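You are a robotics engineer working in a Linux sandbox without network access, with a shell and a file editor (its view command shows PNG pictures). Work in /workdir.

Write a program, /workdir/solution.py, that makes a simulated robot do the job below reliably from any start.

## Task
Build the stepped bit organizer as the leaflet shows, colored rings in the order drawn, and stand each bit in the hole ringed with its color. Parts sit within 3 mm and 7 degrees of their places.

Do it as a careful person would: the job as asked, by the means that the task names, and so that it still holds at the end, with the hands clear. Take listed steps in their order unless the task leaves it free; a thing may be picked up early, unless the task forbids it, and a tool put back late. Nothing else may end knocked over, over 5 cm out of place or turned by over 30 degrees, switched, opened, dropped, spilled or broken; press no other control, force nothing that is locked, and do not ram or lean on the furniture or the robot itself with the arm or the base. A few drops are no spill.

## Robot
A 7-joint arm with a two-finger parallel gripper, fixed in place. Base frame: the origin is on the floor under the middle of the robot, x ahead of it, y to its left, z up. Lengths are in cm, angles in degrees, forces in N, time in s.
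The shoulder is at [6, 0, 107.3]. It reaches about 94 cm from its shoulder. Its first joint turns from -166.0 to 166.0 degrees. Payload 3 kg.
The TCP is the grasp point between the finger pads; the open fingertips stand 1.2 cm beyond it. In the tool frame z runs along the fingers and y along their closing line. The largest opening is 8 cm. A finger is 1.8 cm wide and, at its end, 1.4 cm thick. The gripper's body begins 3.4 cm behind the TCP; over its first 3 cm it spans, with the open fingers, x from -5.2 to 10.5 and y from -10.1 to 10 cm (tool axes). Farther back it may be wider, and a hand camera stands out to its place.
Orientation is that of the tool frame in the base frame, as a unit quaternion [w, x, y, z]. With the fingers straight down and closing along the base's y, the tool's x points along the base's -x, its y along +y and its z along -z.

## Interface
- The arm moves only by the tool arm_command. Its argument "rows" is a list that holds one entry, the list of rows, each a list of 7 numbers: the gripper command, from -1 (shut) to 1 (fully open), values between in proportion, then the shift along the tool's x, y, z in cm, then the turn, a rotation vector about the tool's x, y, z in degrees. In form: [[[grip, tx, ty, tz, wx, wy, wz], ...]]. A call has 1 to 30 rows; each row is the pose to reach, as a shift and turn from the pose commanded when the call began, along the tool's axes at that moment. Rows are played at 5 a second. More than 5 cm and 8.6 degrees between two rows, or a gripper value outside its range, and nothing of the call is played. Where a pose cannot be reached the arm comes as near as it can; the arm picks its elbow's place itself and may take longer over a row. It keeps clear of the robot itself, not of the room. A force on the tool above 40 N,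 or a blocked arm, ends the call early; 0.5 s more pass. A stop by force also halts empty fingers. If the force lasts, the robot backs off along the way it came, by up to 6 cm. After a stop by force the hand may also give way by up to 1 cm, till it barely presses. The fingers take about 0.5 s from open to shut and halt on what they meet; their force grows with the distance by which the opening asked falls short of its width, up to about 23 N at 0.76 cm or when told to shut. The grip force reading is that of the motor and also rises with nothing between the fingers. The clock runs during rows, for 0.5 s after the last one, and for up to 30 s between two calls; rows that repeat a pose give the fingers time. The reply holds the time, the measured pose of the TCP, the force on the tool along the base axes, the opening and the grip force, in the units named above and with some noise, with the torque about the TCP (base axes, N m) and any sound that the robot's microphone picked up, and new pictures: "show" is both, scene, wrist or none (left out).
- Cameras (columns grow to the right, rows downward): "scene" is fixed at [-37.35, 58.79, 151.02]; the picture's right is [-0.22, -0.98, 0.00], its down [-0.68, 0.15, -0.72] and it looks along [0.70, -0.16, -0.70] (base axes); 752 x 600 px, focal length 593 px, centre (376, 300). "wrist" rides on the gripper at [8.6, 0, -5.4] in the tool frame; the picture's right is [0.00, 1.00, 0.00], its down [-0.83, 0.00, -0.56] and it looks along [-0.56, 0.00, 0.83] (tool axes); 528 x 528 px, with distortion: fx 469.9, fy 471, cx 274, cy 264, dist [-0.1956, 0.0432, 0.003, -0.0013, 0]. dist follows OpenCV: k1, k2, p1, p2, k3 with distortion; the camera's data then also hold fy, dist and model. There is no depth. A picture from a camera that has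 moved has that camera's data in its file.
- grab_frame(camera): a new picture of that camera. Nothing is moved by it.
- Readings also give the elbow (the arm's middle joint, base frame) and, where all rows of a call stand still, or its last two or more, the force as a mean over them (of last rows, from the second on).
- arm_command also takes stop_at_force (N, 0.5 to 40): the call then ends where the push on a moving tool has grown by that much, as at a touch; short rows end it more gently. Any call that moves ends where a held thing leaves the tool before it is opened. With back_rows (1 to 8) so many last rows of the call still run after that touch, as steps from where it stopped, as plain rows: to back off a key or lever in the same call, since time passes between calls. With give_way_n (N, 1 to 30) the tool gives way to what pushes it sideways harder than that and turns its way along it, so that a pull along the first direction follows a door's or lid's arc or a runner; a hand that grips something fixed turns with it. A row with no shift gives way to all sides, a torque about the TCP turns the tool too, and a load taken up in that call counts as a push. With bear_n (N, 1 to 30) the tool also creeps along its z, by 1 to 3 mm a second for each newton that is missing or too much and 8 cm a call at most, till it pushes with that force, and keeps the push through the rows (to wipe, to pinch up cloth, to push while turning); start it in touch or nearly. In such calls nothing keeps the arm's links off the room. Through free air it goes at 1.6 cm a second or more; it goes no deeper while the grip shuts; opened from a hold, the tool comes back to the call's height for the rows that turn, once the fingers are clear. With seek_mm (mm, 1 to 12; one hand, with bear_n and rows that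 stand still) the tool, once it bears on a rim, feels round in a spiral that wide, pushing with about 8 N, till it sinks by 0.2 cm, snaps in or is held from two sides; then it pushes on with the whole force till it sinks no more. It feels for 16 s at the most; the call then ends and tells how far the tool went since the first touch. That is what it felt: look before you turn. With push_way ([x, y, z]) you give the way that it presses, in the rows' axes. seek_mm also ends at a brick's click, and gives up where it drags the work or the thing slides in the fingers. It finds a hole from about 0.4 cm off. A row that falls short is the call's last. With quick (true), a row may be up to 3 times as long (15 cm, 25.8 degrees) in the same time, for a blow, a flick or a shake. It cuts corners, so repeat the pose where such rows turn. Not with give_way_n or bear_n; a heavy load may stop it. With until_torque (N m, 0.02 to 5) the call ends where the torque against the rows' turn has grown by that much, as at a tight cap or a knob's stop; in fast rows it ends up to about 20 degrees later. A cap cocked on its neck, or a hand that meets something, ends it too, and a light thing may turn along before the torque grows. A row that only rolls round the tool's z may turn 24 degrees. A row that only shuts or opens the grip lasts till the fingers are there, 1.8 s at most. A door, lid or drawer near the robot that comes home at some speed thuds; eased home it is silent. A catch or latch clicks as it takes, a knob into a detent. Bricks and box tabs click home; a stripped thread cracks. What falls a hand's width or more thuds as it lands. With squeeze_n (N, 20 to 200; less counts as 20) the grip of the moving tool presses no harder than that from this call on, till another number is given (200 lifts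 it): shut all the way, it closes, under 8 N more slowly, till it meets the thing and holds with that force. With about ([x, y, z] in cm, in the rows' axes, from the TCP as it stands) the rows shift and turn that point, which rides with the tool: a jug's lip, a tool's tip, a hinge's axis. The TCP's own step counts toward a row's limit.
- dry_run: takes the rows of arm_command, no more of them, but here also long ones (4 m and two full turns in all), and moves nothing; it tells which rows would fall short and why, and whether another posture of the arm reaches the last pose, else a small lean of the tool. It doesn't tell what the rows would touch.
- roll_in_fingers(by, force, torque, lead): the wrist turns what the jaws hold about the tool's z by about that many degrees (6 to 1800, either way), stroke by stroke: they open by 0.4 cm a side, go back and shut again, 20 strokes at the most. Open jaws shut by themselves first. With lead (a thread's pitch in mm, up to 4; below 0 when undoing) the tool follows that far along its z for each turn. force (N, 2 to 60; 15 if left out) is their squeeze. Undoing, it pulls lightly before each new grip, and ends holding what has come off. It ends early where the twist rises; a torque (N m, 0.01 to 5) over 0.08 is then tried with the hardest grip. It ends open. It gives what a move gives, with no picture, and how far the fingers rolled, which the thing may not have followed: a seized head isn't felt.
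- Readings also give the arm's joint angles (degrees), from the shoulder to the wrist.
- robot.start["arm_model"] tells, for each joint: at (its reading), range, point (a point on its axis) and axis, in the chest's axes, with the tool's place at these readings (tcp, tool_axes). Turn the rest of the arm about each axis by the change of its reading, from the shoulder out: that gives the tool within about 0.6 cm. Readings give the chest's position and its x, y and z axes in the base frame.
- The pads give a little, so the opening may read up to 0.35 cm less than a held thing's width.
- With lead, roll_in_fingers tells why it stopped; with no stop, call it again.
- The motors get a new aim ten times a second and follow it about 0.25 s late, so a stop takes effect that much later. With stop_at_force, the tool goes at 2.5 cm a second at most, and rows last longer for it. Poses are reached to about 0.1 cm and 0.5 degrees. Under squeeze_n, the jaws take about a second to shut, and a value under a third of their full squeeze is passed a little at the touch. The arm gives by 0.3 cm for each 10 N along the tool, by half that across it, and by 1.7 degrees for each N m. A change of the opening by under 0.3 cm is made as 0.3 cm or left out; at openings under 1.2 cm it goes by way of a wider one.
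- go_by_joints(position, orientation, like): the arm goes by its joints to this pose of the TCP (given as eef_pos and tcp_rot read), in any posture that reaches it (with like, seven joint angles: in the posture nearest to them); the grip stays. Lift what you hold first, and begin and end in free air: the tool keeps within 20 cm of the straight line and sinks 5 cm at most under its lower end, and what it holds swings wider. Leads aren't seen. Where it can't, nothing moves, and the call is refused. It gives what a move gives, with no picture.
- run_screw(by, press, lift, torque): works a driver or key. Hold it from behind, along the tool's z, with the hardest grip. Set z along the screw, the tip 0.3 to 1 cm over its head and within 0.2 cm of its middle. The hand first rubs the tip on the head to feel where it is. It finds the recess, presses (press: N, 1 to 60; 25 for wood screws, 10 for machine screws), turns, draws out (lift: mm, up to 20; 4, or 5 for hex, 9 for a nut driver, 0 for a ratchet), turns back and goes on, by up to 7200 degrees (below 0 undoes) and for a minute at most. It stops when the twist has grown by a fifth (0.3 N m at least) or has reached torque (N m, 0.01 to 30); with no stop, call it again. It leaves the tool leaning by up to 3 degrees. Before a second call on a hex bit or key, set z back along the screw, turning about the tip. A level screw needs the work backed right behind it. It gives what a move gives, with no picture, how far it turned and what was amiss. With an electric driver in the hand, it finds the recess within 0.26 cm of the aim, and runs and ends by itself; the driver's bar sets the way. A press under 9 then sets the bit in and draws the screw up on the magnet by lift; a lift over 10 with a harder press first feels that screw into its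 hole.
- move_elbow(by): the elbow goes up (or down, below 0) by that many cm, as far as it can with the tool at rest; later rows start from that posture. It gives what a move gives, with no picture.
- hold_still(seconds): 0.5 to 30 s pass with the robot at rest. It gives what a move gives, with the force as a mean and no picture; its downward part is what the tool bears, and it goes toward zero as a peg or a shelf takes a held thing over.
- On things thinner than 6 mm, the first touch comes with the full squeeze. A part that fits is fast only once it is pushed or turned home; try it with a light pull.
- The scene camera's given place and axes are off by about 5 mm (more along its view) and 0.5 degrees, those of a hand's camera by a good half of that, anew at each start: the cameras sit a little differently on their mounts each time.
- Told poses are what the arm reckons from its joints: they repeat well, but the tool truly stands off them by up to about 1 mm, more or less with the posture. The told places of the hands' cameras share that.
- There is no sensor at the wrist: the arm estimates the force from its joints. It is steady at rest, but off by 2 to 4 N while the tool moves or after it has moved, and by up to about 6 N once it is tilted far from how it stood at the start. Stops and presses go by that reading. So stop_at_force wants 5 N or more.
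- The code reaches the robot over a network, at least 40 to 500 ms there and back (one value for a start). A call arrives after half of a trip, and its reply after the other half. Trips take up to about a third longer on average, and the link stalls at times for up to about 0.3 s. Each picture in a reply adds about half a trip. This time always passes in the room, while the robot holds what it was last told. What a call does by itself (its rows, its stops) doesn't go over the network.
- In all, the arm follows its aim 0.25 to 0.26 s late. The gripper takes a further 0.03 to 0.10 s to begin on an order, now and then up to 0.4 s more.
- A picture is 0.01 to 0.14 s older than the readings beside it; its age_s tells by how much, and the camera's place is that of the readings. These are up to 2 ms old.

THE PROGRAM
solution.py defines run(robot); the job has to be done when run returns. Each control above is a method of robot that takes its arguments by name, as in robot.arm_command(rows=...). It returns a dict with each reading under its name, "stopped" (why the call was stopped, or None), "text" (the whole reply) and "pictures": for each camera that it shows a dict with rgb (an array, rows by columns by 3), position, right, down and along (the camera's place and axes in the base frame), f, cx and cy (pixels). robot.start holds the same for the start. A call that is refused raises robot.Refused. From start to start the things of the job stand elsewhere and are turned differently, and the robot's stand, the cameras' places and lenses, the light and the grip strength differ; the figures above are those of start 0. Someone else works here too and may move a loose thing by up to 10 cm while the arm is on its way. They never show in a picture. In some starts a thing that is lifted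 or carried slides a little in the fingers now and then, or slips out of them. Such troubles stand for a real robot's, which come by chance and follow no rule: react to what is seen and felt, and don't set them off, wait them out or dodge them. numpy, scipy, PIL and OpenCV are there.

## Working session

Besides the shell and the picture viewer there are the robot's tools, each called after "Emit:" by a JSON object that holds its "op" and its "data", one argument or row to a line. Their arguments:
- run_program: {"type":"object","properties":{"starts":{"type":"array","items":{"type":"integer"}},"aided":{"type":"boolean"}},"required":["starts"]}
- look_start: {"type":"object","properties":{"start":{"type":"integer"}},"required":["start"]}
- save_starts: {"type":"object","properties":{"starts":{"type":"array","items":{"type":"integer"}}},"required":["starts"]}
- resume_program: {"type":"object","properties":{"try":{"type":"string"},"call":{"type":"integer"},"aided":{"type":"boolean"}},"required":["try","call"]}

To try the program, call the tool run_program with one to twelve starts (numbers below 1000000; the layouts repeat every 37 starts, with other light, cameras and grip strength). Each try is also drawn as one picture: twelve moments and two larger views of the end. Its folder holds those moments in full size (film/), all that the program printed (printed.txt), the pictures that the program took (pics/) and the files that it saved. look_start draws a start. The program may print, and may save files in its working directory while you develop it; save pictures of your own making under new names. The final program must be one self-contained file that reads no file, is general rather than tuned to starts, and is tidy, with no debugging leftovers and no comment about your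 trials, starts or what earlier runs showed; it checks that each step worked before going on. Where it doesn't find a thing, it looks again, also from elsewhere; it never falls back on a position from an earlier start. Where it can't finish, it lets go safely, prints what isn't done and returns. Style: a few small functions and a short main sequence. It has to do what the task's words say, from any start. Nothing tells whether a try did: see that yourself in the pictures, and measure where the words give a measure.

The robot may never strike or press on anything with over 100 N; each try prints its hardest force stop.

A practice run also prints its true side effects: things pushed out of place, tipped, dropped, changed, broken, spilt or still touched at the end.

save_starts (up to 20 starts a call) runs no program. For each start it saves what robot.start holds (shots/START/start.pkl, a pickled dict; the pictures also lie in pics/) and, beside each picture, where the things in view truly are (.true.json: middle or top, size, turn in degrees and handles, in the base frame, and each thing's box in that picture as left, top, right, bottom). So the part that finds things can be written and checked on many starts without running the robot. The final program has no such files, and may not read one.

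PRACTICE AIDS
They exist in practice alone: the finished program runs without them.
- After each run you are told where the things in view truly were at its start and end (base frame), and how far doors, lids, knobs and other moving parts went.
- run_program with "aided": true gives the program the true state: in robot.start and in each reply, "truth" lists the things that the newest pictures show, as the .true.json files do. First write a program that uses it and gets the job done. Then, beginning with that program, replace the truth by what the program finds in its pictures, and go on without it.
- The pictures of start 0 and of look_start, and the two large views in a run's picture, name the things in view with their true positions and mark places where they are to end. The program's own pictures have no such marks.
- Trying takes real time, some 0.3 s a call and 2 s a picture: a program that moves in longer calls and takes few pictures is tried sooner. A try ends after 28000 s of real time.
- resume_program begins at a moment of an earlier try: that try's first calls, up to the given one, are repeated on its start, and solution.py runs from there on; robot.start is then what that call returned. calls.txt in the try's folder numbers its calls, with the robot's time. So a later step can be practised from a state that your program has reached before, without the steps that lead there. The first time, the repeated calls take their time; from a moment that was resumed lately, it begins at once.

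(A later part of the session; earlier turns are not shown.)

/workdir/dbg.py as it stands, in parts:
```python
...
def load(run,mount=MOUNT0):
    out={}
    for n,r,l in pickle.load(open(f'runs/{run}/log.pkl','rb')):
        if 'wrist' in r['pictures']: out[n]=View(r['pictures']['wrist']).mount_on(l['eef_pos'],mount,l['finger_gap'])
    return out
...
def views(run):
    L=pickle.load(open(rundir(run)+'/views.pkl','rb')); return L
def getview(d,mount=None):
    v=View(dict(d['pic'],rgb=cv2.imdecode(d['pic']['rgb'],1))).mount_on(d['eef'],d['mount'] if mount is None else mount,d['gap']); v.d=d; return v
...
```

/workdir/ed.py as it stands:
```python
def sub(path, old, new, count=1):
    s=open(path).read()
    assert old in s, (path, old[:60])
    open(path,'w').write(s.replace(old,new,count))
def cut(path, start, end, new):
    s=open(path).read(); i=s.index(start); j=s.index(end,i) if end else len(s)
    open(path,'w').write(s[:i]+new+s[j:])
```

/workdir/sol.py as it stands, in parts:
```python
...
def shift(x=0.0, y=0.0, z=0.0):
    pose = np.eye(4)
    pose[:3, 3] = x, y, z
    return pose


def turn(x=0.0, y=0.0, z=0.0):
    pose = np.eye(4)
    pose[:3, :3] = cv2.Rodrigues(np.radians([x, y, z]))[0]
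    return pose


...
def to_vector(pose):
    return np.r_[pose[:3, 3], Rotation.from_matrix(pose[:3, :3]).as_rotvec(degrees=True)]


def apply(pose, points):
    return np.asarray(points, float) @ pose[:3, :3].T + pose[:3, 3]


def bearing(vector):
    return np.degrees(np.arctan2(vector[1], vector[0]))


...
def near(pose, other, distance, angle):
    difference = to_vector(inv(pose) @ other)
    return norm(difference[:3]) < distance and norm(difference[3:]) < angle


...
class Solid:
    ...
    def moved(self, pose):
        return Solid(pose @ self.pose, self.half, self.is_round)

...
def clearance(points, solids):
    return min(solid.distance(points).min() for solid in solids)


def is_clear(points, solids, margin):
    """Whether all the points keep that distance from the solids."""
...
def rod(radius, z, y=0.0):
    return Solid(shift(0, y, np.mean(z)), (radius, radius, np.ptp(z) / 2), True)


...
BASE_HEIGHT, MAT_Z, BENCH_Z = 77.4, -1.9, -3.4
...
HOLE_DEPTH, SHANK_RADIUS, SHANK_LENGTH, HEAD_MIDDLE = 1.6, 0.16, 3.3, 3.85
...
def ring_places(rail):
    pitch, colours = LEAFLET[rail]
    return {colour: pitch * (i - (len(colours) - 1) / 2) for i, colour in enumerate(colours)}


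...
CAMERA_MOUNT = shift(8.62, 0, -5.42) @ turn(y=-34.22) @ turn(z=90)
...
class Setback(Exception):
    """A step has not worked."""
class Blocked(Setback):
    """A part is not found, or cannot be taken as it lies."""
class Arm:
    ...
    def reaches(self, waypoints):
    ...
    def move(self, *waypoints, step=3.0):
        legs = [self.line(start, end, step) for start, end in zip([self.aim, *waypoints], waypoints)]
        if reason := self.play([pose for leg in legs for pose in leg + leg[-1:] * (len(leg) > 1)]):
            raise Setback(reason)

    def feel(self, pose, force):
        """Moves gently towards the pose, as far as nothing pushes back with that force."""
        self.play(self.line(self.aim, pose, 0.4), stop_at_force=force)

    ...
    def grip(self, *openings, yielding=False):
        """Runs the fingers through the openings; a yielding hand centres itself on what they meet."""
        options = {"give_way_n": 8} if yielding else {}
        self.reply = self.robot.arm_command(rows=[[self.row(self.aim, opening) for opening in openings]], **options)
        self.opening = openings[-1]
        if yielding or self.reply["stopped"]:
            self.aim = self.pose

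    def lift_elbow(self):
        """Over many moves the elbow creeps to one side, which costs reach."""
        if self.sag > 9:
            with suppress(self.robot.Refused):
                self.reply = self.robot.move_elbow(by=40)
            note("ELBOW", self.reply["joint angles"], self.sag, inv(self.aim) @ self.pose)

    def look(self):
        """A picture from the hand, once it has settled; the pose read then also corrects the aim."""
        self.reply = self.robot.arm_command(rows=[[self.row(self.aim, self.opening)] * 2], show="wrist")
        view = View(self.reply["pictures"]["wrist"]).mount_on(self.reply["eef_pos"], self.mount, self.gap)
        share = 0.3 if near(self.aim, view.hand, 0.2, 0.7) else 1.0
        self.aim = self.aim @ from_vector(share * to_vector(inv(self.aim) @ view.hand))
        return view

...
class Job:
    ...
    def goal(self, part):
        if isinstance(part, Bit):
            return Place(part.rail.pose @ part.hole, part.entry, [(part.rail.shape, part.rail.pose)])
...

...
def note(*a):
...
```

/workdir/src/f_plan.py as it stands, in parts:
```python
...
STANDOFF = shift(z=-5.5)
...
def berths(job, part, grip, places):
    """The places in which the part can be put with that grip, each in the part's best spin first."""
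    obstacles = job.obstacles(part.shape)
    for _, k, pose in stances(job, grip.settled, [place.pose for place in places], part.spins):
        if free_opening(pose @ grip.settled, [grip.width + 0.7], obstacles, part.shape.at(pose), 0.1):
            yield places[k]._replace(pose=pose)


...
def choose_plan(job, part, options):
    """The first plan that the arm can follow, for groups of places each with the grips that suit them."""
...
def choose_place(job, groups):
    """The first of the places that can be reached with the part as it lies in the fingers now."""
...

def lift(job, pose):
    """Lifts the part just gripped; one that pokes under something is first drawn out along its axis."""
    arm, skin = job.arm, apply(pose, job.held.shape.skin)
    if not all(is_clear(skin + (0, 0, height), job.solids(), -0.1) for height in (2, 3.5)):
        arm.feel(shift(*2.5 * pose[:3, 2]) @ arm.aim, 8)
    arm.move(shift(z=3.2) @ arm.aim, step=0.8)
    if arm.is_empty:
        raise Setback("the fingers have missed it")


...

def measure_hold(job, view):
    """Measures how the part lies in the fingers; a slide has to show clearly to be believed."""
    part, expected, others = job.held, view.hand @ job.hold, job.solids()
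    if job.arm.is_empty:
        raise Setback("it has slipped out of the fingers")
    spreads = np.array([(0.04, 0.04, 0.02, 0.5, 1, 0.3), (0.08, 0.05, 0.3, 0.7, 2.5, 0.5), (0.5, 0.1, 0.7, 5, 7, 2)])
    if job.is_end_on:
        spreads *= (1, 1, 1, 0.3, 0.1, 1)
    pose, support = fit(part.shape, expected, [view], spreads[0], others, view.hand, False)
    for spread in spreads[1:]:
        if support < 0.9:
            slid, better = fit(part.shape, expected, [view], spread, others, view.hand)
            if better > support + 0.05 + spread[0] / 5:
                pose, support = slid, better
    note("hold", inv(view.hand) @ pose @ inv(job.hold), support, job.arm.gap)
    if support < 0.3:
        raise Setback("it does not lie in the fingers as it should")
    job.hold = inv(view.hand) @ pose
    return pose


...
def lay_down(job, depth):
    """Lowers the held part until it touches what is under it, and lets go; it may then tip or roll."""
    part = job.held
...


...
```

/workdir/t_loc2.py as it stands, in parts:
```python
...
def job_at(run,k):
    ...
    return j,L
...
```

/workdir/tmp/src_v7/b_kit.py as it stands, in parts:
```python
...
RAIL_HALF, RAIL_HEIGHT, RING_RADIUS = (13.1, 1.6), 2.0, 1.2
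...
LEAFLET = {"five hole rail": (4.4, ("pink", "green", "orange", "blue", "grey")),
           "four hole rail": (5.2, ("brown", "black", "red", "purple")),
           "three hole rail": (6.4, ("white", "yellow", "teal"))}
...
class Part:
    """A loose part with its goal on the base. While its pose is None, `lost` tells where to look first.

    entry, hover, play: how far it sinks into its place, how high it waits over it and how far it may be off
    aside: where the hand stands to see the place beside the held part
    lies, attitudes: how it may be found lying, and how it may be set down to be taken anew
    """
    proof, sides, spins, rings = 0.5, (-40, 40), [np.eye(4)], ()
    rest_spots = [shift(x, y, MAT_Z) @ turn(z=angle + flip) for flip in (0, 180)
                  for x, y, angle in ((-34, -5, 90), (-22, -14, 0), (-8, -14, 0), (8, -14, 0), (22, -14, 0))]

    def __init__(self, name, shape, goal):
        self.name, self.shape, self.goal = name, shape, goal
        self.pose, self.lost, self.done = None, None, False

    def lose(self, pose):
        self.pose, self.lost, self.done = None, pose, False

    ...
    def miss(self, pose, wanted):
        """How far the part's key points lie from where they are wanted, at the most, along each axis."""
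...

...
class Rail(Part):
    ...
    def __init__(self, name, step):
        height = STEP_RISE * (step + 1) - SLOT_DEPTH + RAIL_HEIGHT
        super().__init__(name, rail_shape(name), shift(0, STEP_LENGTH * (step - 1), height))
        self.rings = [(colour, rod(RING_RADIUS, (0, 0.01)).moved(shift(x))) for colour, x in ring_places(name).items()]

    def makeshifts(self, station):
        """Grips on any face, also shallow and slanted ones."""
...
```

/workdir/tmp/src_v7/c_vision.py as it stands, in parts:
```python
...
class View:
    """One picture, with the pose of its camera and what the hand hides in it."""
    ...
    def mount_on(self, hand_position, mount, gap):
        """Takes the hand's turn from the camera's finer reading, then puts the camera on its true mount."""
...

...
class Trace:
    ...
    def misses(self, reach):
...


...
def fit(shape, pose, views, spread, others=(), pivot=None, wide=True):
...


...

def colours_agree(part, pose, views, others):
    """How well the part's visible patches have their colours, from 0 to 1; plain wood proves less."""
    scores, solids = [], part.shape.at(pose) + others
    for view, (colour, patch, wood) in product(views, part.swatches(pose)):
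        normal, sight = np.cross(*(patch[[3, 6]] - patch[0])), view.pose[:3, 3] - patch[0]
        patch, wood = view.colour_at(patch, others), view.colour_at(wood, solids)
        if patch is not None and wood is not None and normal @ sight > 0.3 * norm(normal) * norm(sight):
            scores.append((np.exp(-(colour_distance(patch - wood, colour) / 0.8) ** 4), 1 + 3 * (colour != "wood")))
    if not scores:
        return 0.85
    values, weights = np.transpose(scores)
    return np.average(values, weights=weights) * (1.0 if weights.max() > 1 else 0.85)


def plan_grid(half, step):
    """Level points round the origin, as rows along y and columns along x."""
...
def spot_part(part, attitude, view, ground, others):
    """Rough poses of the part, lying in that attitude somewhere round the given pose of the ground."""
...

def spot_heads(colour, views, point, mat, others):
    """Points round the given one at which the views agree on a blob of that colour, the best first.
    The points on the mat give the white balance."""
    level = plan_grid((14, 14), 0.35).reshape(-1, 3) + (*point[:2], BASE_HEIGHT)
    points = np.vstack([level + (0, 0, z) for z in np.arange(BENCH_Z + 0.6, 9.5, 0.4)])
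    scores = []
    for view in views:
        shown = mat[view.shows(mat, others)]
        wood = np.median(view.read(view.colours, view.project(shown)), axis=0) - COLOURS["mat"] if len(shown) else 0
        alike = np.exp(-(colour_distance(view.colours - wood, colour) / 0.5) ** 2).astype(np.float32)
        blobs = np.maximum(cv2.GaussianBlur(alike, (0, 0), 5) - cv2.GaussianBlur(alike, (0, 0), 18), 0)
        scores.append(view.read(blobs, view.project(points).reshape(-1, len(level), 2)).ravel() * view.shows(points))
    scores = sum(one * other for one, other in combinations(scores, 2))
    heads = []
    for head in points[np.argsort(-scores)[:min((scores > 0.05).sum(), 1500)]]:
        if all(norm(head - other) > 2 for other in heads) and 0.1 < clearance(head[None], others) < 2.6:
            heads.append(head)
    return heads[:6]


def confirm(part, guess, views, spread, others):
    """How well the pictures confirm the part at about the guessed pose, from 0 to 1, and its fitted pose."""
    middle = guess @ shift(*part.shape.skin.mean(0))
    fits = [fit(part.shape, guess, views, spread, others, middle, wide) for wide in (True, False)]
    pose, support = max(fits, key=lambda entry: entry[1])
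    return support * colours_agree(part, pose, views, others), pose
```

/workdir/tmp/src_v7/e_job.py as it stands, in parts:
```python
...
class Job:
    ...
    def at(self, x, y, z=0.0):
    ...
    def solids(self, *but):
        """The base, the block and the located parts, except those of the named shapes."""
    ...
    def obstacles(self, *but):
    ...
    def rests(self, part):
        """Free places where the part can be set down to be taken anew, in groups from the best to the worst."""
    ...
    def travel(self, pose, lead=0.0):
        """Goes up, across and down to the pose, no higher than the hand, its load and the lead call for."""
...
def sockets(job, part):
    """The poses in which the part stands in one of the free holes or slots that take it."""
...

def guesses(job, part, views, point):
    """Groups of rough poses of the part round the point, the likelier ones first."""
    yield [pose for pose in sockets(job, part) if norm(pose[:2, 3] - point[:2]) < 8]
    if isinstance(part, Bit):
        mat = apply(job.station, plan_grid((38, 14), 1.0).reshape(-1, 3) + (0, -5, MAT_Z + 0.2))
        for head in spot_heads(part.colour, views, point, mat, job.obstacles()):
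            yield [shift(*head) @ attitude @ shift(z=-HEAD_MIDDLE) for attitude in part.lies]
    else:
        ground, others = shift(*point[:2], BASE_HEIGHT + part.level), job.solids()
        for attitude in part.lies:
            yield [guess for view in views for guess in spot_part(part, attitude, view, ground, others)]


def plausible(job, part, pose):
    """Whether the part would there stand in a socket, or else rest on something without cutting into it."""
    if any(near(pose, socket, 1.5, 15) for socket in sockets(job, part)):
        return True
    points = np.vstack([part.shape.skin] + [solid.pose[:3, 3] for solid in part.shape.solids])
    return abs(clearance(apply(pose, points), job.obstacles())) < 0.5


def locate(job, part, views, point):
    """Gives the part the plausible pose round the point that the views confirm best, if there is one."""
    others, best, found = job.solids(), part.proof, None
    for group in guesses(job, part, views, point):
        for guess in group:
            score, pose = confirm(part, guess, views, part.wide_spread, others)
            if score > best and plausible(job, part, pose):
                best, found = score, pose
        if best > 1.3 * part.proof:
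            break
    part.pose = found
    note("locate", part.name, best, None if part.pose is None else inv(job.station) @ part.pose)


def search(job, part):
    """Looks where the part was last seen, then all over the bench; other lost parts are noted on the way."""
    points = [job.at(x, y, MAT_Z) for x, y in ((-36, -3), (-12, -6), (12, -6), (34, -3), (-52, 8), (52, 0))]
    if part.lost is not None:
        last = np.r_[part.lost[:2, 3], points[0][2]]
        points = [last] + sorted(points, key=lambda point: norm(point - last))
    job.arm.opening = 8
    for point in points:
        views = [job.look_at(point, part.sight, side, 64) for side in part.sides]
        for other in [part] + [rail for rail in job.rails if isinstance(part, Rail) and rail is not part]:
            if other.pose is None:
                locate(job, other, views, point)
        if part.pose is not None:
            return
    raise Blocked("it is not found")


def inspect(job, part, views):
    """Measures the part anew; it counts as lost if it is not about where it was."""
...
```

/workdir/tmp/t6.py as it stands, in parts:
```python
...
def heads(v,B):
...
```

```bash
cd /workdir && python - <<'EOF'
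from ed import *
# colour check with a choice of how squarely a patch has to be seen
sub('src/c_vision.py','''def colours_agree(part, pose, views, others):
    """How well the part's visible patches have their colours, from 0 to 1; plain wood proves less."""
''','''def colours_agree(part, pose, views, others, facing=0.3):
    """How well the patches that face the camera have their colours, from 0 to 1; plain wood proves less."""
''')
sub('src/c_vision.py','normal @ sight > 0.3 * norm(normal)','normal @ sight > facing * norm(normal)')
sub('src/c_vision.py','''def spot_heads(colour, views, point, mat, others):
    """Points round the given one at which the views agree on a blob of that colour, the best first.
    The points on the mat give the white balance."""
''','''def spot_colour(colour, views, point, mat, others, height):
    """Points round the given one, at most that high over the other things, at which the views agree on
    a blob of that colour; the best first. The points on the mat give the white balance."""
''')
sub('src/c_vision.py','''    heads = []
    for head in points[np.argsort(-scores)[:min((scores > 0.05).sum(), 1500)]]:
        if all(norm(head - other) > 2 for other in heads) and 0.1 < clearance(head[None], others) < 2.6:
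            heads.append(head)
    return heads[:6]
''','''    spots = []
    for spot in points[np.argsort(-scores)[:min((scores > 0.05).sum(), 1500)]]:
        if all(norm(spot - other) > 2 for other in spots) and 0.1 < clearance(spot[None], others) < height:
            spots.append(spot)
    return spots[:6]


def spot_rings(rail, views, point, mat, others):
    """Rough poses of a rail that may lie aslant or on top of something, from pairs of its rings."""
    rings = [(x, spot) for colour, x in ring_places(rail.name).items()
             for spot in spot_colour(colour, views, point, mat, others, 7)]
    for (x0, left), (x1, right) in sorted(combinations(rings, 2), key=lambda pair: pair[0][0] - pair[1][0]):
        way = right - left
        if x1 > x0 and abs(norm(way) - (x1 - x0)) < 0.6:
            slope = np.degrees(np.arcsin(way[2] / norm(way)))
            yield shift(*(left + right) / 2) @ turn(z=bearing(way)) @ turn(y=-slope) @ shift(-(x0 + x1) / 2)
''')
cut('src/e_job.py','def guesses(','def plausible(','''def guesses(job, part, views, point):
    """Groups of rough poses of the part round the point, the likelier ones first."""
    yield [pose for pose in sockets(job, part) if norm(pose[:2, 3] - point[:2]) < 8]
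    mat = apply(job.station, plan_grid((38, 14), 1.0).reshape(-1, 3) + (0, -5, MAT_Z + 0.2))
    if isinstance(part, Bit):
        for head in spot_colour(part.colour, views, point, mat, job.obstacles(), 2.6):
            yield [shift(*head) @ attitude @ shift(z=-HEAD_MIDDLE) for attitude in part.lies]
        return
    for k, (level, attitude) in enumerate(product((part.level, 0), part.lies)):
        ground = shift(*point[:2], BASE_HEIGHT + level)
        yield [guess for view in views for guess in spot_part(part, attitude, view, ground, job.solids())]
        if k == 0 and isinstance(part, Rail):
            for pose in islice(spot_rings(part, views, point, mat, job.obstacles()), 4):
                yield [pose @ turn(x=roll) for roll in (0, 20, -20, 45, -45)]


''')
EOF
./build.sh; cat > t_129.py <<'EOF'
from t_loc2 import *
j,L=job_at('runs/031_start129',21); mount=L[21]['mount']
def pic(n,gap=8,run='runs/030_start129'):
    d=json.load(open(f'{run}/pics/{n:03d}_wrist.json')); d['rgb']=cv2.imread(f'{run}/pics/{n:03d}_wrist.png')[...,::-1]
    v=View(d); return v.mount_on((v.pose@inv(CAMERA_MOUNT))[:3,3],mount,gap)
if __name__=='__main__':
  rail=j.rails[0]
  for a,b in ((169,172),(176,179),(216,219),(204,208)):
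    V=[pic(a),pic(b)]; rail.pose=None; point=np.mean([v.pose[:3,3]+v.pose[:3,2]*48 for v in V],0); print(a,b,apply(inv(j.station),point))
    t=time.process_time()
    for g in guesses(j,rail,V,point):
        if not g: continue
        R=sorted([confirm(rail,x,V,rail.wide_spread,j.solids()) for x in g],key=lambda r:-r[0])
        if R[0][0]>0.4: print('  ',len(g),round(time.process_time()-t),[(round(s,2),to_vector(inv(j.station)@p).round(1).tolist(),bool(plausible(j,rail,p))) for s,p in R[:2] if s>0.4])
  v=pic(96,3.15); hold=L[22]['hold']; pose,s=fit(rail.shape,v.hand@hold,[v],(0.5,0.1,0.7,5,7,2),j.solids(),v.hand); print('held',s,colours_agree(rail,pose,[v],j.solids(),0.55))
EOF
python t_129.py
```

```text
169 172 [ 0.222 -4.575 -1.874]
   4 6 [(np.float64(0.81), [0.8, -6.4, -0.4, -0.0, -0.0, -0.1], False), (np.float64(0.81), [0.8, -6.1, -0.4, 0.0, 0.0, -0.2], False)]
   5 14 [(np.float64(0.93), [4.6, -4.4, 3.6, -0.3, -6.7, 0.3], True), (np.float64(0.93), [4.6, -4.4, 3.6, -0.7, -6.7, 0.3], True)]
   5 17 [(np.float64(0.93), [4.5, -4.4, 3.6, -0.3, -7.1, 0.2], True), (np.float64(0.93), [4.5, -4.4, 3.6, -0.7, -7.1, 0.1], True)]
   5 20 [(np.float64(0.83), [4.6, -4.4, 3.5, -0.2, -10.2, -1.1], False), (np.float64(0.81), [4.6, -4.3, 3.5, -0.7, -10.6, -1.4], False)]
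   5 23 [(np.float64(0.89), [4.6, -4.4, 3.6, -0.4, -5.6, 0.8], True), (np.float64(0.81), [4.6, -4.4, 3.7, -0.9, -4.2, 1.3], True)]
   4 29 [(np.float64(0.42), [0.8, -6.7, -0.6, -0.3, 43.8, 174.4], False)]
   4 40 [(np.float64(0.59), [0.8, -6.0, -0.9, -0.0, 119.2, 134.6], False), (np.float64(0.58), [0.8, -6.0, -0.9, 0.1, 119.2, 134.7], False)]
   4 45 [(np.float64(0.59), [0.8, -6.0, -0.9, -83.2, 0.0, -0.2], False), (np.float64(0.58), [0.8, -6.0, -0.9, -83.1, 0.1, -0.1], False)]
   4 50 [(np.float64(0.82), [0.8, -6.4, -2.4, 0.7, 179.9, -0.1], False), (np.float64(0.81), [0.8, -6.4, -2.4, 180.0, -0.2, 0.1], False)]
   4 56 [(np.float64(0.93), [4.6, -4.4, 3.5, -0.3, -6.4, 0.5], True), (np.float64(0.93), [4.6, -4.4, 3.6, -0.3, -6.4, 0.5], True)]
   4 63 [(np.float64(0.42), [4.7, -4.2, 2.9, 22.6, -1.8, 2.8], True), (np.float64(0.4), [4.6, -4.1, 2.6, 22.0, -1.1, 3.0], True)]
   4 69 [(np.float64(0.92), [4.6, -4.4, 3.6, -0.8, -6.2, 0.5], True), (np.float64(0.92), [4.6, -4.4, 3.6, -0.8, -6.2, 0.5], True)]
   4 75 [(np.float64(0.45), [-24.0, -3.2, 0.3, 73.6, -73.6, -66.5], False)]
   4 85 [(np.float64(0.77), [-24.2, -2.9, -1.9, 127.2, 127.3, -0.2], False), (np.float64(0.77), [-24.2, -2.9, -1.9, 127.2, 127.2, -0.1], False)]
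176 179 [11.978 -5.923 -1.893]
   5 15 [(np.float64(0.91), [4.5, -4.4, 3.6, -0.2, -6.8, 0.3], True), (np.float64(0.91), [4.5, -4.4, 3.6, -0.6, -6.8, 0.3], True)]
   5 18 [(np.float64(0.91), [4.5, -4.4, 3.6, 0.2, -6.5, 0.4], True), (np.float64(0.91), [4.5, -4.4, 3.6, -0.2, -6.5, 0.4], True)]
   5 21 [(np.float64(0.91), [4.5, -4.4, 3.6, 0.2, -7.2, 0.1], True), (np.float64(0.91), [4.5, -4.4, 3.6, -0.2, -7.2, 0.1], True)]
   5 24 [(np.float64(0.91), [4.5, -4.4, 3.6, -0.2, -6.6, 0.4], True), (np.float64(0.91), [4.5, -4.4, 3.6, 0.2, -6.7, 0.4], True)]
   4 40 [(np.float64(0.57), [0.7, -5.8, -1.3, -0.3, -117.4, -136.2], False), (np.float64(0.54), [28.3, -19.3, -1.5, -0.1, 133.2, 121.1], True)]
   4 45 [(np.float64(0.57), [0.7, -5.8, -1.3, -81.4, 0.3, 0.2], False), (np.float64(0.53), [32.1, -19.3, -1.5, -95.4, -0.1, -0.0], True)]
   4 56 [(np.float64(0.91), [4.5, -4.3, 3.5, -0.2, -6.4, 0.4], True), (np.float64(0.9), [4.5, -4.3, 3.5, -0.2, -6.4, 0.4], True)]
   4 63 [(np.float64(0.91), [4.5, -4.4, 3.6, 0.3, -6.5, 0.5], True)]
   4 69 [(np.float64(0.9), [4.5, -4.3, 3.6, -0.8, -6.4, 0.5], True), (np.float64(0.9), [4.5, -4.3, 3.5, -0.8, -6.3, 0.5], True)]
216 219 [34.121 -2.98  -1.897]
204 208 [28.479 -8.412 -6.202]
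   4 38 [(np.float64(0.48), [17.5, -21.6, -0.9, 93.1, 0.1, -0.2], False), (np.float64(0.4), [37.4, -0.8, -1.2, 73.1, 72.8, 67.1], False)]
   4 43 [(np.float64(0.41), [37.4, -0.8, -1.2, -72.5, 72.8, -66.7], False)]
   4 48 [(np.float64(0.43), [41.8, -8.5, -3.3, 123.1, 123.1, 9.2], True), (np.float64(0.43), [41.8, -8.5, -3.3, -122.9, 122.8, -8.6], True)]
   4 80 [(np.float64(0.46), [24.3, -0.8, -1.6, 125.7, 125.6, 3.7], False), (np.float64(0.46), [24.3, -0.8, -1.6, -125.7, 125.8, -3.2], False)]
held 0.7797115589351764 8.054590156989154e-28
```

```bash
cd /workdir && python - <<'EOF'
from ed import *
sub('src/c_vision.py','def confirm(part, guess, views, spread, others):','def confirm(part, guess, views, spread, others, facing=0.3):')
sub('src/c_vision.py','return support * colours_agree(part, pose, views, others), pose','return support * colours_agree(part, pose, views, others, facing), pose')
sub('src/c_vision.py','def colours_agree(part, pose, views, others, facing=0.3):','def colours_agree(part, pose, views, others, facing):')
sub('src/b_kit.py','''    """A loose part with its goal on the base. While its pose is None, `lost` tells where to look first.

''','''    """A loose part with its goal on the base. While its pose is None, `lost` tells where to look first.

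    misses: the points at which the fingers have shut on nothing when they went for it
''')
sub('src/b_kit.py','''        self.pose, self.lost, self.done = None, None, False

''','''        self.pose, self.lost, self.done, self.misses = None, None, False, []

''')
sub('src/b_kit.py','''        self.rings = [(colour, rod(RING_RADIUS, (0, 0.01)).moved(shift(x))) for colour, x in ring_places(name).items()]
''','''        self.rings = [(colour, rod(RING_RADIUS, (0, 0.01)).moved(shift(x))) for colour, x in ring_places(name).items()]
        self.was_set_back = False
''')
sub('src/e_job.py','''            score, pose = confirm(part, guess, views, part.wide_spread, others)
''','''            score, pose = confirm(part, guess, views, part.wide_spread, others)
            score -= 0.06 * sum(clearance(miss[None], part.shape.at(pose)) < 1 for miss in part.misses)
''')
sub('src/e_job.py','''            return
    raise Blocked("it is not found")
''','''            return
    part.misses.clear()
    raise Blocked("it is not found")
''')
sub('src/f_plan.py','obstacles, part.shape.at(pose), 0.1):','obstacles, [], 0.1):')
cut('src/f_plan.py','def lift(job, pose):','def measure_hold(','''def approach(job, part, options):
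    """Goes over the part and measures it from there, until the plan for it stays the same."""
    job.arm.lift_elbow()
    plan = choose_plan(job, part, options)
    for _ in range(3):
        standoff, job.arm.opening = plan.source @ plan.grip.pose @ STANDOFF, plan.opening
        job.travel(standoff)
        inspect(job, part, [job.arm.look()])
        plan = choose_plan(job, part, [([plan.place], [plan.grip]), *options])
        if near(plan.source @ plan.grip.pose @ STANDOFF, standoff, 1.2, 6):
            return plan
    raise Setback("it is not seen the same way twice")


def grasp(job, part, plan):
    """Lowers the open fingers round the part by feel, and shuts them."""
    arm, pick = job.arm, plan.source @ plan.grip.pose
    note("take", part.name, inv(job.station) @ pick, plan.opening, plan.grip.cost, inv(job.station) @ plan.place.pose)
    arm.opening = plan.opening
    arm.move(pick @ shift(z=-3.2), step=1.0)
    arm.feel(pick, 10)
    part.lose(part.pose)
    if not near(arm.pose, pick, 0.3, 2):
        raise Setback("the fingers met something")
    arm.grip(min(plan.grip.width + 0.1, plan.opening - 0.3), 0, 0, yielding=plan.grip.is_makeshift)
    if arm.is_empty:
        part.misses.append(pick[:3, 3])
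        raise Setback("the fingers have missed it")
    job.held, job.hold = part, inv(plan.grip.settled)


def lift(job, pose):
    """Lifts the part just gripped and gives a view of it; if it pokes under something, it is first drawn out."""
    arm, skin = job.arm, apply(pose, job.held.shape.skin)
    if not all(is_clear(skin + (0, 0, height), job.solids(), -0.1) for height in (2, 3.5)):
        arm.feel(shift(*2.5 * pose[:3, 2]) @ arm.aim, 8)
    arm.move(shift(z=3.2) @ arm.aim, step=0.8)
    view = arm.look()
    if arm.is_empty:
        raise Setback("it has slipped out of the fingers")
    return view


def check_rings(job, view):
    """A rail's edges look alike all along it. If the wrong rings show, it is set back to be located anew."""
    rail = job.held
    score, _ = confirm(rail, view.hand @ job.hold, [view], rail.spread, job.solids(), facing=0.55)
    note("rings", score)
    if score < rail.proof and not rail.was_set_back:
        rail.was_set_back = True
        lay_down(job, 4)
        raise Setback("it is not gripped where it should be")


def take(job, part, options):
    """Picks the part up and measures how it is held. Tells where it is to go."""
    plan = approach(job, part, options)
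    grasp(job, part, plan)
    view = lift(job, plan.source)
    if not plan.grip.is_makeshift:
        if isinstance(part, Rail):
            check_rings(job, view)
        measure_hold(job, view)
    if near(job.hold @ plan.grip.settled, np.eye(4), 0.3, 3):
        return plan.place
    return choose_place(job, [[plan.place], *job.rests(part)])


''')
EOF
./build.sh; grep -n "colours_agree" src/*.py; cat > t_slide3.py <<'EOF'
from t_loc2 import *
from multiprocessing import Pool
def one(run):
    L=views(run); out=[]; rng=np.random.default_rng(len(L))
    for k,d in enumerate(L[:-1]):
        if d['held'] and 'rail' in d['held'] and L[k-1]['held'] is None and d['gap']>2.5 and L[k+1]['held']:
            j,_=job_at(run,k); part=[p for p in j.parts if p.name==d['held']][0]; v=getview(d); others=j.solids()
            s=[confirm(part,v.hand@d['hold']@shift(x),[v],part.spread,others,0.55)[0] for x in (0,-6.4,-5.2,-4.4,-3,-2,-1.2,1.2,2,3,4.4,5.2,6.4)]
            out.append((part.name,s))
    return out
if __name__=='__main__':
    runs=sorted(glob.glob('runs/029_*')+glob.glob('runs/026_*'))
    R=sum(Pool(2).map(one,runs),[])
    for n in LEAFLET:
        S=np.array([s for m,s in R if m==n]); print(n,len(S),'true',np.sort(S[:,0])[:5].round(2),'shifted: share passing',(S[:,1:]>0.5).mean(0).round(2))
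EOF
time python t_slide3.py
```

```text
src/c_vision.py:173:def colours_agree(part, pose, views, others, facing):
src/c_vision.py:287:    return support * colours_agree(part, pose, views, others, facing), pose
five hole rail 21 true [0.76 0.77 0.77 0.78 0.78] shifted: share passing [0.   0.   0.   0.   0.   0.43 0.81 0.   0.   0.   0.   0.  ]
four hole rail 21 true [0.6  0.73 0.78 0.86 0.87] shifted: share passing [0.   0.   0.   0.   0.   0.24 0.71 0.   0.   0.05 0.05 0.  ]
three hole rail 21 true [0.84 0.85 0.85 0.85 0.85] shifted: share passing [0.   0.   0.   0.   0.   0.24 0.33 0.   0.   0.05 0.   0.  ]
real	3m13.990s
user	6m7.129s
sys	0m1.959s
```

```bash
cd /workdir && cat > sab3.py <<'EOF'


# ===== test hook: frame parts are gripped off centre, or let go over the organizer =====
_s3 = {"mode": "MODE", "seen": set()}
def _rng(job):
    if "rng" not in _s3: _s3["rng"] = np.random.default_rng(int(job.arm.robot.start["pictures"]["scene"]["rgb"].sum()))
    return _s3["rng"]
_grasp0 = grasp
def grasp(job, part, plan):
    if _s3["mode"] == "offset" and isinstance(part, Rail) and part.name not in _s3["seen"]:
        _s3["seen"].add(part.name); pitch = LEAFLET[part.name][0]
        x = _rng(job).choice([1.2, 1.7, 3, pitch, pitch]) * _rng(job).choice([-1, 1])
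        blind = _rng(job).random() < 0.4
        part.was_set_back = bool(blind)
        print("HOOK offset", part.name, x, "blind" if blind else ""); note("HOOK offset", x, blind)
        moved = plan._replace(source=plan.source @ shift(x))
        if not job.arm.reaches([moved.source @ plan.grip.pose]): moved = plan._replace(source=plan.source @ shift(-x))
        job.arm.move(moved.source @ plan.grip.pose @ STANDOFF)
        return _grasp0(job, part, moved)
    return _grasp0(job, part, plan)
_line_up0 = line_up
def line_up(job, place):
    part, arm = job.held, job.arm
    if _s3["mode"] == "drop" and part.name not in _s3["seen"] and _rng(job).random() < 0.6:
        _s3["seen"].add(part.name); r = _rng(job)
        off = shift(r.uniform(-7, 3), r.uniform(-2.5, 2.5), place.entry + r.uniform(2.5, 4)) @ turn(z=r.uniform(-12, 12))
        if isinstance(part, Side): off = shift(-np.sign(part.goal[0, 3]) * r.uniform(-2, 6), r.uniform(-1, 1), 3.5)
        job.travel(place.pose @ off @ inv(job.hold))
        arm.grip(arm.gap + 1.5, arm.gap + 1.5); arm.move(shift(z=5) @ arm.aim); arm.grip(0, 0, 0)
        print("HOOK drop", part.name); note("HOOK drop", off)
        raise Setback("dropped on purpose")
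    _s3["seen"].add(part.name)
    return _line_up0(job, place)
_build0 = build
def build(job):
    job.steps = job.steps[:4]
    _build0(job)
EOF
sed 's/"MODE"/"offset"/' sab3.py | cat sol.py - > solution.py
```

```text
(no output)
```

Emit:
{"op": "run_program", "data": {
  "starts": [1,5,9,14,18,22],
  "aided": true
}}

```text
start 1: the program ran to its end; ended at 639 s after 313 calls; force stops 0; side effects: none; picture: runs/032_start1/film.png
truly, at the start (base frame, cm): stepped side middle [41.1, 55.9, 78.6], turned -45.0 degrees; stepped side middle [67.2, 29.8, 78.6], turned -45.0 degrees; pink cone stone middle [77.1, 23.4, 78.7], turned -45.0 degrees; green barrel stone middle [72.8, 12.1, 78.5], turned -45.0 degrees; orange bullet stone middle [77.4, 30.8, 78.7], turned -45.0 degrees; blue wheel stone middle [65.8, 19.1, 78.1], turned -45.0 degrees; grey cup stone middle [76.7, 16.0, 78.3], turned -45.0 degrees; five hole rail middle [32.6, 64.4, 76.5], turned 45.0 degrees; brown coarse drum middle [81.0, 27.3, 78.4], turned -45.0 degrees; black fine drum middle [69.7, 23.0, 78.3], turned -45.0 degrees; red flap sander middle [80.6, 19.8, 78.1], turned -45.0 degrees; purple abrasive buff middle [69.3, 15.6, 78.2], turned -45.0 degrees; four hole rail middle [27.7, 76.7, 76.1], turned -169.0 degrees; white felt bob middle [73.5, 26.9, 78.3], turned -45.0 degrees; yellow cotton mop middle [84.5, 23.7, 78.2], turned -45.0 degrees; teal rubber point middle [73.2, 19.5, 78.8], turned -45.0 degrees
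truly, at the end (base frame, cm): stepped side middle [47.9, 53.4, 80.4], turned -45.0 degrees; stepped side middle [64.8, 36.7, 80.4], turned -45.0 degrees; pink cone stone middle [77.1, 23.4, 78.7], turned -45.0 degrees; green barrel stone middle [72.8, 12.1, 78.5], turned -45.0 degrees; orange bullet stone middle [77.4, 30.8, 78.7], turned -45.0 degrees; blue wheel stone middle [65.8, 19.2, 78.0], turned -45.0 degrees; grey cup stone middle [76.7, 16.0, 78.3], turned -45.0 degrees; five hole rail middle [53.1, 41.8, 79.6], turned -45.0 degrees; brown coarse drum middle [81.0, 27.3, 78.4], turned -45.0 degrees; black fine drum middle [69.7, 23.1, 78.3], turned -45.0 degrees; red flap sander middle [80.7, 19.9, 78.1], turned -45.0 degrees; purple abrasive buff middle [69.4, 15.6, 78.2], turned -45.0 degrees; four hole rail middle [56.4, 45.0, 82.0], turned -45.0 degrees; white felt bob middle [73.5, 26.9, 78.3], turned -45.0 degrees; yellow cotton mop middle [84.6, 23.8, 78.1], turned -45.0 degrees; teal rubber point middle [73.2, 19.5, 78.8], turned -45.0 degrees
HOOK offset five hole rail -4.4 blind
install five hole rail: it does not go in
HOOK offset four hole rail 5.2 blind
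install four hole rail: it does not go in
HOOK offset three hole rail 1.7 
install three hole rail: it is not gripped where it should be
Not done: white bit, yellow bit, teal bit, brown bit, black bit, red bit, purple bit, pink bit, green bit, orange bit, blue bit, grey bit

start 5: the program ran to its end; ended at 332 s after 195 calls; force stops 0; side effects: none; picture: runs/032_start5/film.png
truly, at the start (base frame, cm): stepped side middle [68.6, 10.5, 78.6], turned -90.0 degrees; stepped side middle [68.6, -26.5, 78.6], turned -90.0 degrees; pink cone stone middle [71.0, -38.0, 78.7], turned -90.0 degrees; green barrel stone middle [60.0, -43.0, 78.5], turned -90.0 degrees; orange bullet stone middle [76.5, -33.0, 78.7], turned -90.0 degrees; blue wheel stone middle [60.0, -33.0, 78.1], turned -90.0 degrees; grey cup stone middle [65.5, -43.0, 78.3], turned -90.0 degrees; five hole rail middle [68.6, 22.5, 76.5], turned 0.0 degrees; brown coarse drum middle [76.5, -38.0, 78.4], turned -90.0 degrees; black fine drum middle [65.5, -33.0, 78.3], turned -90.0 degrees; red flap sander middle [71.0, -43.0, 78.1], turned -90.0 degrees; purple abrasive buff middle [60.0, -38.0, 78.2], turned -90.0 degrees; four hole rail middle [73.7, 33.8, 75.7], turned -180.0 degrees; white felt bob middle [71.0, -33.0, 78.3], turned -90.0 degrees; yellow cotton mop middle [76.5, -43.0, 78.2], turned -90.0 degrees; teal rubber point middle [65.5, -38.0, 78.8], turned -90.0 degrees
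truly, at the end (base frame, cm): stepped side middle [71.6, 3.9, 80.4], turned -90.0 degrees; stepped side middle [71.6, -19.9, 80.4], turned -90.0 degrees; pink cone stone middle [71.0, -38.0, 78.7], turned -90.0 degrees; green barrel stone middle [60.0, -43.0, 78.5], turned -90.0 degrees; orange bullet stone middle [76.5, -33.0, 78.7], turned -90.0 degrees; blue wheel stone middle [60.0, -33.0, 78.1], turned -90.0 degrees; grey cup stone middle [65.5, -43.0, 78.3], turned -90.0 degrees; five hole rail middle [67.0, -8.0, 79.6], turned -90.0 degrees; brown coarse drum middle [76.5, -38.0, 78.4], turned -90.0 degrees; black fine drum middle [65.5, -33.0, 78.3], turned -90.0 degrees; red flap sander middle [71.0, -43.0, 78.1], turned -90.0 degrees; purple abrasive buff middle [60.0, -38.0, 78.2], turned -90.0 degrees; four hole rail middle [71.7, -8.0, 82.0], turned -90.0 degrees; white felt bob middle [71.0, -33.0, 78.3], turned -90.0 degrees; yellow cotton mop middle [76.5, -43.0, 78.2], turned -90.0 degrees; teal rubber point middle [65.5, -38.0, 78.8], turned -90.0 degrees
HOOK offset five hole rail 4.4 
install five hole rail: it is not gripped where it should be
HOOK offset four hole rail 3.0 blind
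HOOK offset three hole rail -3.0 
install three hole rail: it is not gripped where it should be
Not done: white bit, yellow bit, teal bit, brown bit, black bit, red bit, purple bit, pink bit, green bit, orange bit, blue bit, grey bit

start 9: the program ran to its end; ended at 451 s after 228 calls; force stops 0; side effects: none; picture: runs/032_start9/film.png
truly, at the start (base frame, cm): stepped side middle [41.1, 63.0, 78.6], turned -45.0 degrees; stepped side middle [67.2, 36.8, 78.6], turned -45.0 degrees; pink cone stone middle [77.1, 30.5, 78.7], turned -45.0 degrees; green barrel stone middle [72.8, 19.1, 78.5], turned -45.0 degrees; orange bullet stone middle [77.4, 37.9, 78.7], turned -45.0 degrees; blue wheel stone middle [65.8, 26.2, 78.1], turned -45.0 degrees; grey cup stone middle [76.7, 23.0, 78.3], turned -45.0 degrees; five hole rail middle [32.6, 71.5, 76.5], turned 45.0 degrees; brown coarse drum middle [81.0, 34.3, 78.4], turned -45.0 degrees; black fine drum middle [69.6, 30.1, 78.3], turned -45.0 degrees; red flap sander middle [80.6, 26.9, 78.1], turned -45.0 degrees; purple abrasive buff middle [69.3, 22.7, 78.2], turned -45.0 degrees; four hole rail middle [22.7, 84.4, 76.0], turned -37.0 degrees; white felt bob middle [73.5, 34.0, 78.3], turned -45.0 degrees; yellow cotton mop middle [84.5, 30.8, 78.2], turned -45.0 degrees; teal rubber point middle [73.2, 26.6, 78.8], turned -45.0 degrees
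truly, at the end (base frame, cm): stepped side middle [47.9, 60.5, 80.4], turned -45.0 degrees; stepped side middle [64.8, 43.7, 80.4], turned -45.0 degrees; pink cone stone middle [77.2, 30.5, 78.7], turned -45.0 degrees; green barrel stone middle [73.0, 19.1, 78.5], turned -45.0 degrees; orange bullet stone middle [77.6, 37.9, 78.7], turned -45.0 degrees; blue wheel stone middle [65.8, 26.2, 78.0], turned -45.0 degrees; grey cup stone middle [76.8, 23.1, 78.3], turned -45.0 degrees; five hole rail middle [53.1, 48.8, 79.6], turned -45.0 degrees; brown coarse drum middle [81.0, 34.4, 78.4], turned -45.0 degrees; black fine drum middle [69.7, 30.1, 78.3], turned -45.0 degrees; red flap sander middle [80.7, 26.9, 78.1], turned -45.0 degrees; purple abrasive buff middle [69.4, 22.7, 78.2], turned -45.0 degrees; four hole rail middle [56.4, 52.1, 82.0], turned -45.0 degrees; white felt bob middle [73.6, 34.0, 78.2], turned -45.0 degrees; yellow cotton mop middle [84.5, 30.8, 78.2], turned -45.0 degrees; teal rubber point middle [73.3, 26.6, 78.8], turned -45.0 degrees
HOOK offset five hole rail -4.4 
install five hole rail: it is not gripped where it should be
HOOK offset four hole rail -3.0 blind
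install four hole rail: the fingers met something
install four hole rail: stopped in row 6: the held thing left the tool; the commanded pose is now the measured one
HOOK offset three hole rail 1.2 
install three hole rail: it is not gripped where it should be
Not done: white bit, yellow bit, teal bit, brown bit, black bit, red bit, purple bit, pink bit, green bit, orange bit, blue bit, grey bit

start 14: the program ran to its end; ended at 366 s after 192 calls; force stops 0; side effects: none; picture: runs/032_start14/film.png
truly, at the start (base frame, cm): stepped side middle [37.5, 66.5, 78.6], turned -45.0 degrees; stepped side middle [63.7, 40.4, 78.6], turned -45.0 degrees; pink cone stone middle [73.5, 34.0, 78.7], turned -45.0 degrees; green barrel stone middle [69.3, 22.7, 78.5], turned -45.0 degrees; orange bullet stone middle [73.9, 41.4, 78.7], turned -45.0 degrees; blue wheel stone middle [62.2, 29.7, 78.1], turned -45.0 degrees; grey cup stone middle [73.2, 26.6, 78.3], turned -45.0 degrees; five hole rail middle [29.1, 75.0, 76.5], turned 45.0 degrees; brown coarse drum middle [77.4, 37.9, 78.4], turned -45.0 degrees; black fine drum middle [66.1, 33.6, 78.3], turned -45.0 degrees; red flap sander middle [77.1, 30.5, 78.1], turned -45.0 degrees; purple abrasive buff middle [65.8, 26.2, 78.2], turned -45.0 degrees; four hole rail middle [20.6, 84.5, 75.0], turned 45.0 degrees; white felt bob middle [70.0, 37.5, 78.3], turned -45.0 degrees; yellow cotton mop middle [81.0, 34.4, 78.2], turned -45.0 degrees; teal rubber point middle [69.6, 30.1, 78.8], turned -45.0 degrees
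truly, at the end (base frame, cm): stepped side middle [44.5, 64.2, 80.4], turned -45.0 degrees; stepped side middle [61.3, 47.3, 80.4], turned -45.0 degrees; pink cone stone middle [73.6, 34.0, 78.7], turned -45.0 degrees; green barrel stone middle [69.4, 22.7, 78.5], turned -45.0 degrees; orange bullet stone middle [74.0, 41.4, 78.7], turned -45.0 degrees; blue wheel stone middle [62.4, 29.8, 78.1], turned -45.0 degrees; grey cup stone middle [73.3, 26.6, 78.3], turned -45.0 degrees; five hole rail middle [49.6, 52.5, 79.6], turned -45.0 degrees; brown coarse drum middle [77.6, 37.9, 78.4], turned -45.0 degrees; black fine drum middle [66.2, 33.7, 78.3], turned -45.0 degrees; red flap sander middle [77.2, 30.5, 78.1], turned -45.0 degrees; purple abrasive buff middle [65.8, 26.2, 78.2], turned -45.0 degrees; four hole rail middle [52.9, 55.7, 82.0], turned -45.0 degrees; white felt bob middle [70.1, 37.5, 78.2], turned -45.0 degrees; yellow cotton mop middle [81.0, 34.4, 78.1], turned -45.0 degrees; teal rubber point middle [69.6, 30.1, 78.8], turned -45.0 degrees
HOOK offset five hole rail -4.4 
install five hole rail: it is not gripped where it should be
HOOK offset four hole rail -5.2 blind
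install four hole rail: stopped in row 4: the held thing left the tool; the commanded pose is now the measured one
HOOK offset three hole rail 1.2 
install three hole rail: stopped in row 6: the held thing left the tool; the commanded pose is now the measured one
Not done: white bit, yellow bit, teal bit, brown bit, black bit, red bit, purple bit, pink bit, green bit, orange bit, blue bit, grey bit

start 18: the program ran to its end; ended at 724 s after 361 calls; force stops 0; side effects: none; picture: runs/032_start18/film.png
truly, at the start (base frame, cm): stepped side middle [37.5, 52.4, 78.6], turned -45.0 degrees; stepped side middle [63.7, 26.2, 78.6], turned -45.0 degrees; pink cone stone middle [73.5, 19.8, 78.7], turned -45.0 degrees; green barrel stone middle [69.3, 8.5, 78.5], turned -45.0 degrees; orange bullet stone middle [73.9, 27.3, 78.7], turned -45.0 degrees; blue wheel stone middle [62.2, 15.6, 78.1], turned -45.0 degrees; grey cup stone middle [73.2, 12.4, 78.3], turned -45.0 degrees; five hole rail middle [29.1, 60.9, 76.5], turned 45.0 degrees; brown coarse drum middle [77.4, 23.7, 78.4], turned -45.0 degrees; black fine drum middle [66.1, 19.5, 78.3], turned -45.0 degrees; red flap sander middle [77.1, 16.3, 78.1], turned -45.0 degrees; purple abrasive buff middle [65.8, 12.1, 78.2], turned -45.0 degrees; four hole rail middle [24.5, 70.6, 76.4], turned -117.0 degrees; white felt bob middle [70.0, 23.4, 78.3], turned -45.0 degrees; yellow cotton mop middle [81.0, 20.2, 78.2], turned -45.0 degrees; teal rubber point middle [69.6, 15.9, 78.8], turned -45.0 degrees
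truly, at the end (base frame, cm): stepped side middle [44.3, 49.9, 80.4], turned -45.0 degrees; stepped side middle [61.2, 33.1, 80.4], turned -45.0 degrees; pink cone stone middle [73.6, 19.9, 78.7], turned -45.0 degrees; green barrel stone middle [69.3, 8.5, 78.5], turned -45.0 degrees; orange bullet stone middle [73.9, 27.3, 78.7], turned -45.0 degrees; blue wheel stone middle [62.3, 15.6, 78.0], turned -45.0 degrees; grey cup stone middle [73.2, 12.4, 78.3], turned -45.0 degrees; five hole rail middle [49.5, 38.3, 79.6], turned -45.0 degrees; brown coarse drum middle [77.5, 23.8, 78.4], turned -45.0 degrees; black fine drum middle [66.2, 19.5, 78.3], turned -45.0 degrees; red flap sander middle [77.1, 16.3, 78.1], turned -45.0 degrees; purple abrasive buff middle [65.8, 12.1, 78.2], turned -45.0 degrees; four hole rail middle [52.7, 41.5, 82.0], turned -45.0 degrees; white felt bob middle [70.1, 23.4, 78.2], turned -45.0 degrees; yellow cotton mop middle [81.0, 20.2, 78.1], turned -45.0 degrees; teal rubber point middle [69.6, 16.0, 78.8], turned -45.0 degrees
HOOK offset five hole rail -1.7 
install five hole rail: it is not gripped where it should be
install five hole rail: it is not where it was
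HOOK offset four hole rail 5.2 blind
install four hole rail: it does not go in
free_hand: the arm fell short
free_hand: the arm fell short
install four hole rail: it is not where it was
HOOK offset three hole rail 3.0 blind
install three hole rail: it does not go in
Not done: white bit, yellow bit, teal bit, brown bit, black bit, red bit, purple bit, pink bit, green bit, orange bit, blue bit, grey bit

start 22: the program ran to its end; ended at 520 s after 250 calls; force stops 0; side effects: none; picture: runs/032_start22/film.png
truly, at the start (base frame, cm): stepped side middle [44.6, 45.3, 78.6], turned -45.0 degrees; stepped side middle [70.8, 19.2, 78.6], turned -45.0 degrees; pink cone stone middle [80.6, 12.8, 78.7], turned -45.0 degrees; green barrel stone middle [76.4, 1.5, 78.5], turned -45.0 degrees; orange bullet stone middle [80.9, 20.2, 78.7], turned -45.0 degrees; blue wheel stone middle [69.3, 8.5, 78.1], turned -45.0 degrees; grey cup stone middle [80.3, 5.4, 78.3], turned -45.0 degrees; five hole rail middle [36.1, 53.8, 76.5], turned 45.0 degrees; brown coarse drum middle [84.5, 16.7, 78.4], turned -45.0 degrees; black fine drum middle [73.2, 12.4, 78.3], turned -45.0 degrees; red flap sander middle [84.1, 9.2, 78.1], turned -45.0 degrees; purple abrasive buff middle [72.8, 5.0, 78.2], turned -45.0 degrees; four hole rail middle [30.9, 62.7, 76.4], turned 31.0 degrees; white felt bob middle [77.1, 16.3, 78.3], turned -45.0 degrees; yellow cotton mop middle [88.0, 13.1, 78.2], turned -45.0 degrees; teal rubber point middle [76.7, 8.9, 78.8], turned -45.0 degrees
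truly, at the end (base frame, cm): stepped side middle [51.5, 42.8, 80.4], turned -45.0 degrees; stepped side middle [68.3, 26.0, 80.4], turned -45.0 degrees; pink cone stone middle [80.6, 12.8, 78.7], turned -45.0 degrees; green barrel stone middle [76.4, 1.5, 78.5], turned -45.0 degrees; orange bullet stone middle [81.0, 20.2, 78.7], turned -45.0 degrees; blue wheel stone middle [69.4, 8.6, 78.0], turned -45.0 degrees; grey cup stone middle [80.3, 5.4, 78.3], turned -45.0 degrees; five hole rail middle [56.6, 31.2, 79.6], turned -45.0 degrees; black fine drum middle [73.2, 12.4, 78.3], turned -45.0 degrees; red flap sander middle [84.2, 9.2, 78.1], turned -45.0 degrees; purple abrasive buff middle [72.8, 5.0, 78.2], turned -45.0 degrees; four hole rail middle [59.9, 34.4, 82.0], turned -45.0 degrees; white felt bob middle [77.1, 16.3, 78.3], turned -45.0 degrees; yellow cotton mop middle [88.0, 13.1, 78.2], turned -45.0 degrees; teal rubber point middle [76.7, 8.9, 78.8], turned -45.0 degrees; three hole rail middle [60.6, 52.1, 76.5], turned -45.0 degrees
HOOK offset five hole rail -4.4 blind
install five hole rail: stopped in row 6: the held thing left the tool; the commanded pose is now the measured one
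HOOK offset four hole rail 1.7 blind
install four hole rail: stopped in row 6: the held thing left the tool; the commanded pose is now the measured one
install four hole rail: stopped in row 7: the held thing left the tool; the commanded pose is now the measured one
HOOK offset three hole rail 6.4 blind
install three hole rail: its place is not where it was
install three hole rail: no grip reaches it
install three hole rail: no grip reaches it
make_room three hole rail: no bit can be moved out of its way
install three hole rail: no grip reaches it
install three hole rail: no grip reaches it
make_room three hole rail: no bit can be moved out of its way
Not done: three hole rail, white bit, yellow bit, teal bit, brown bit, black bit, red bit, purple bit, pink bit, green bit, orange bit, blue bit, grey bit
```

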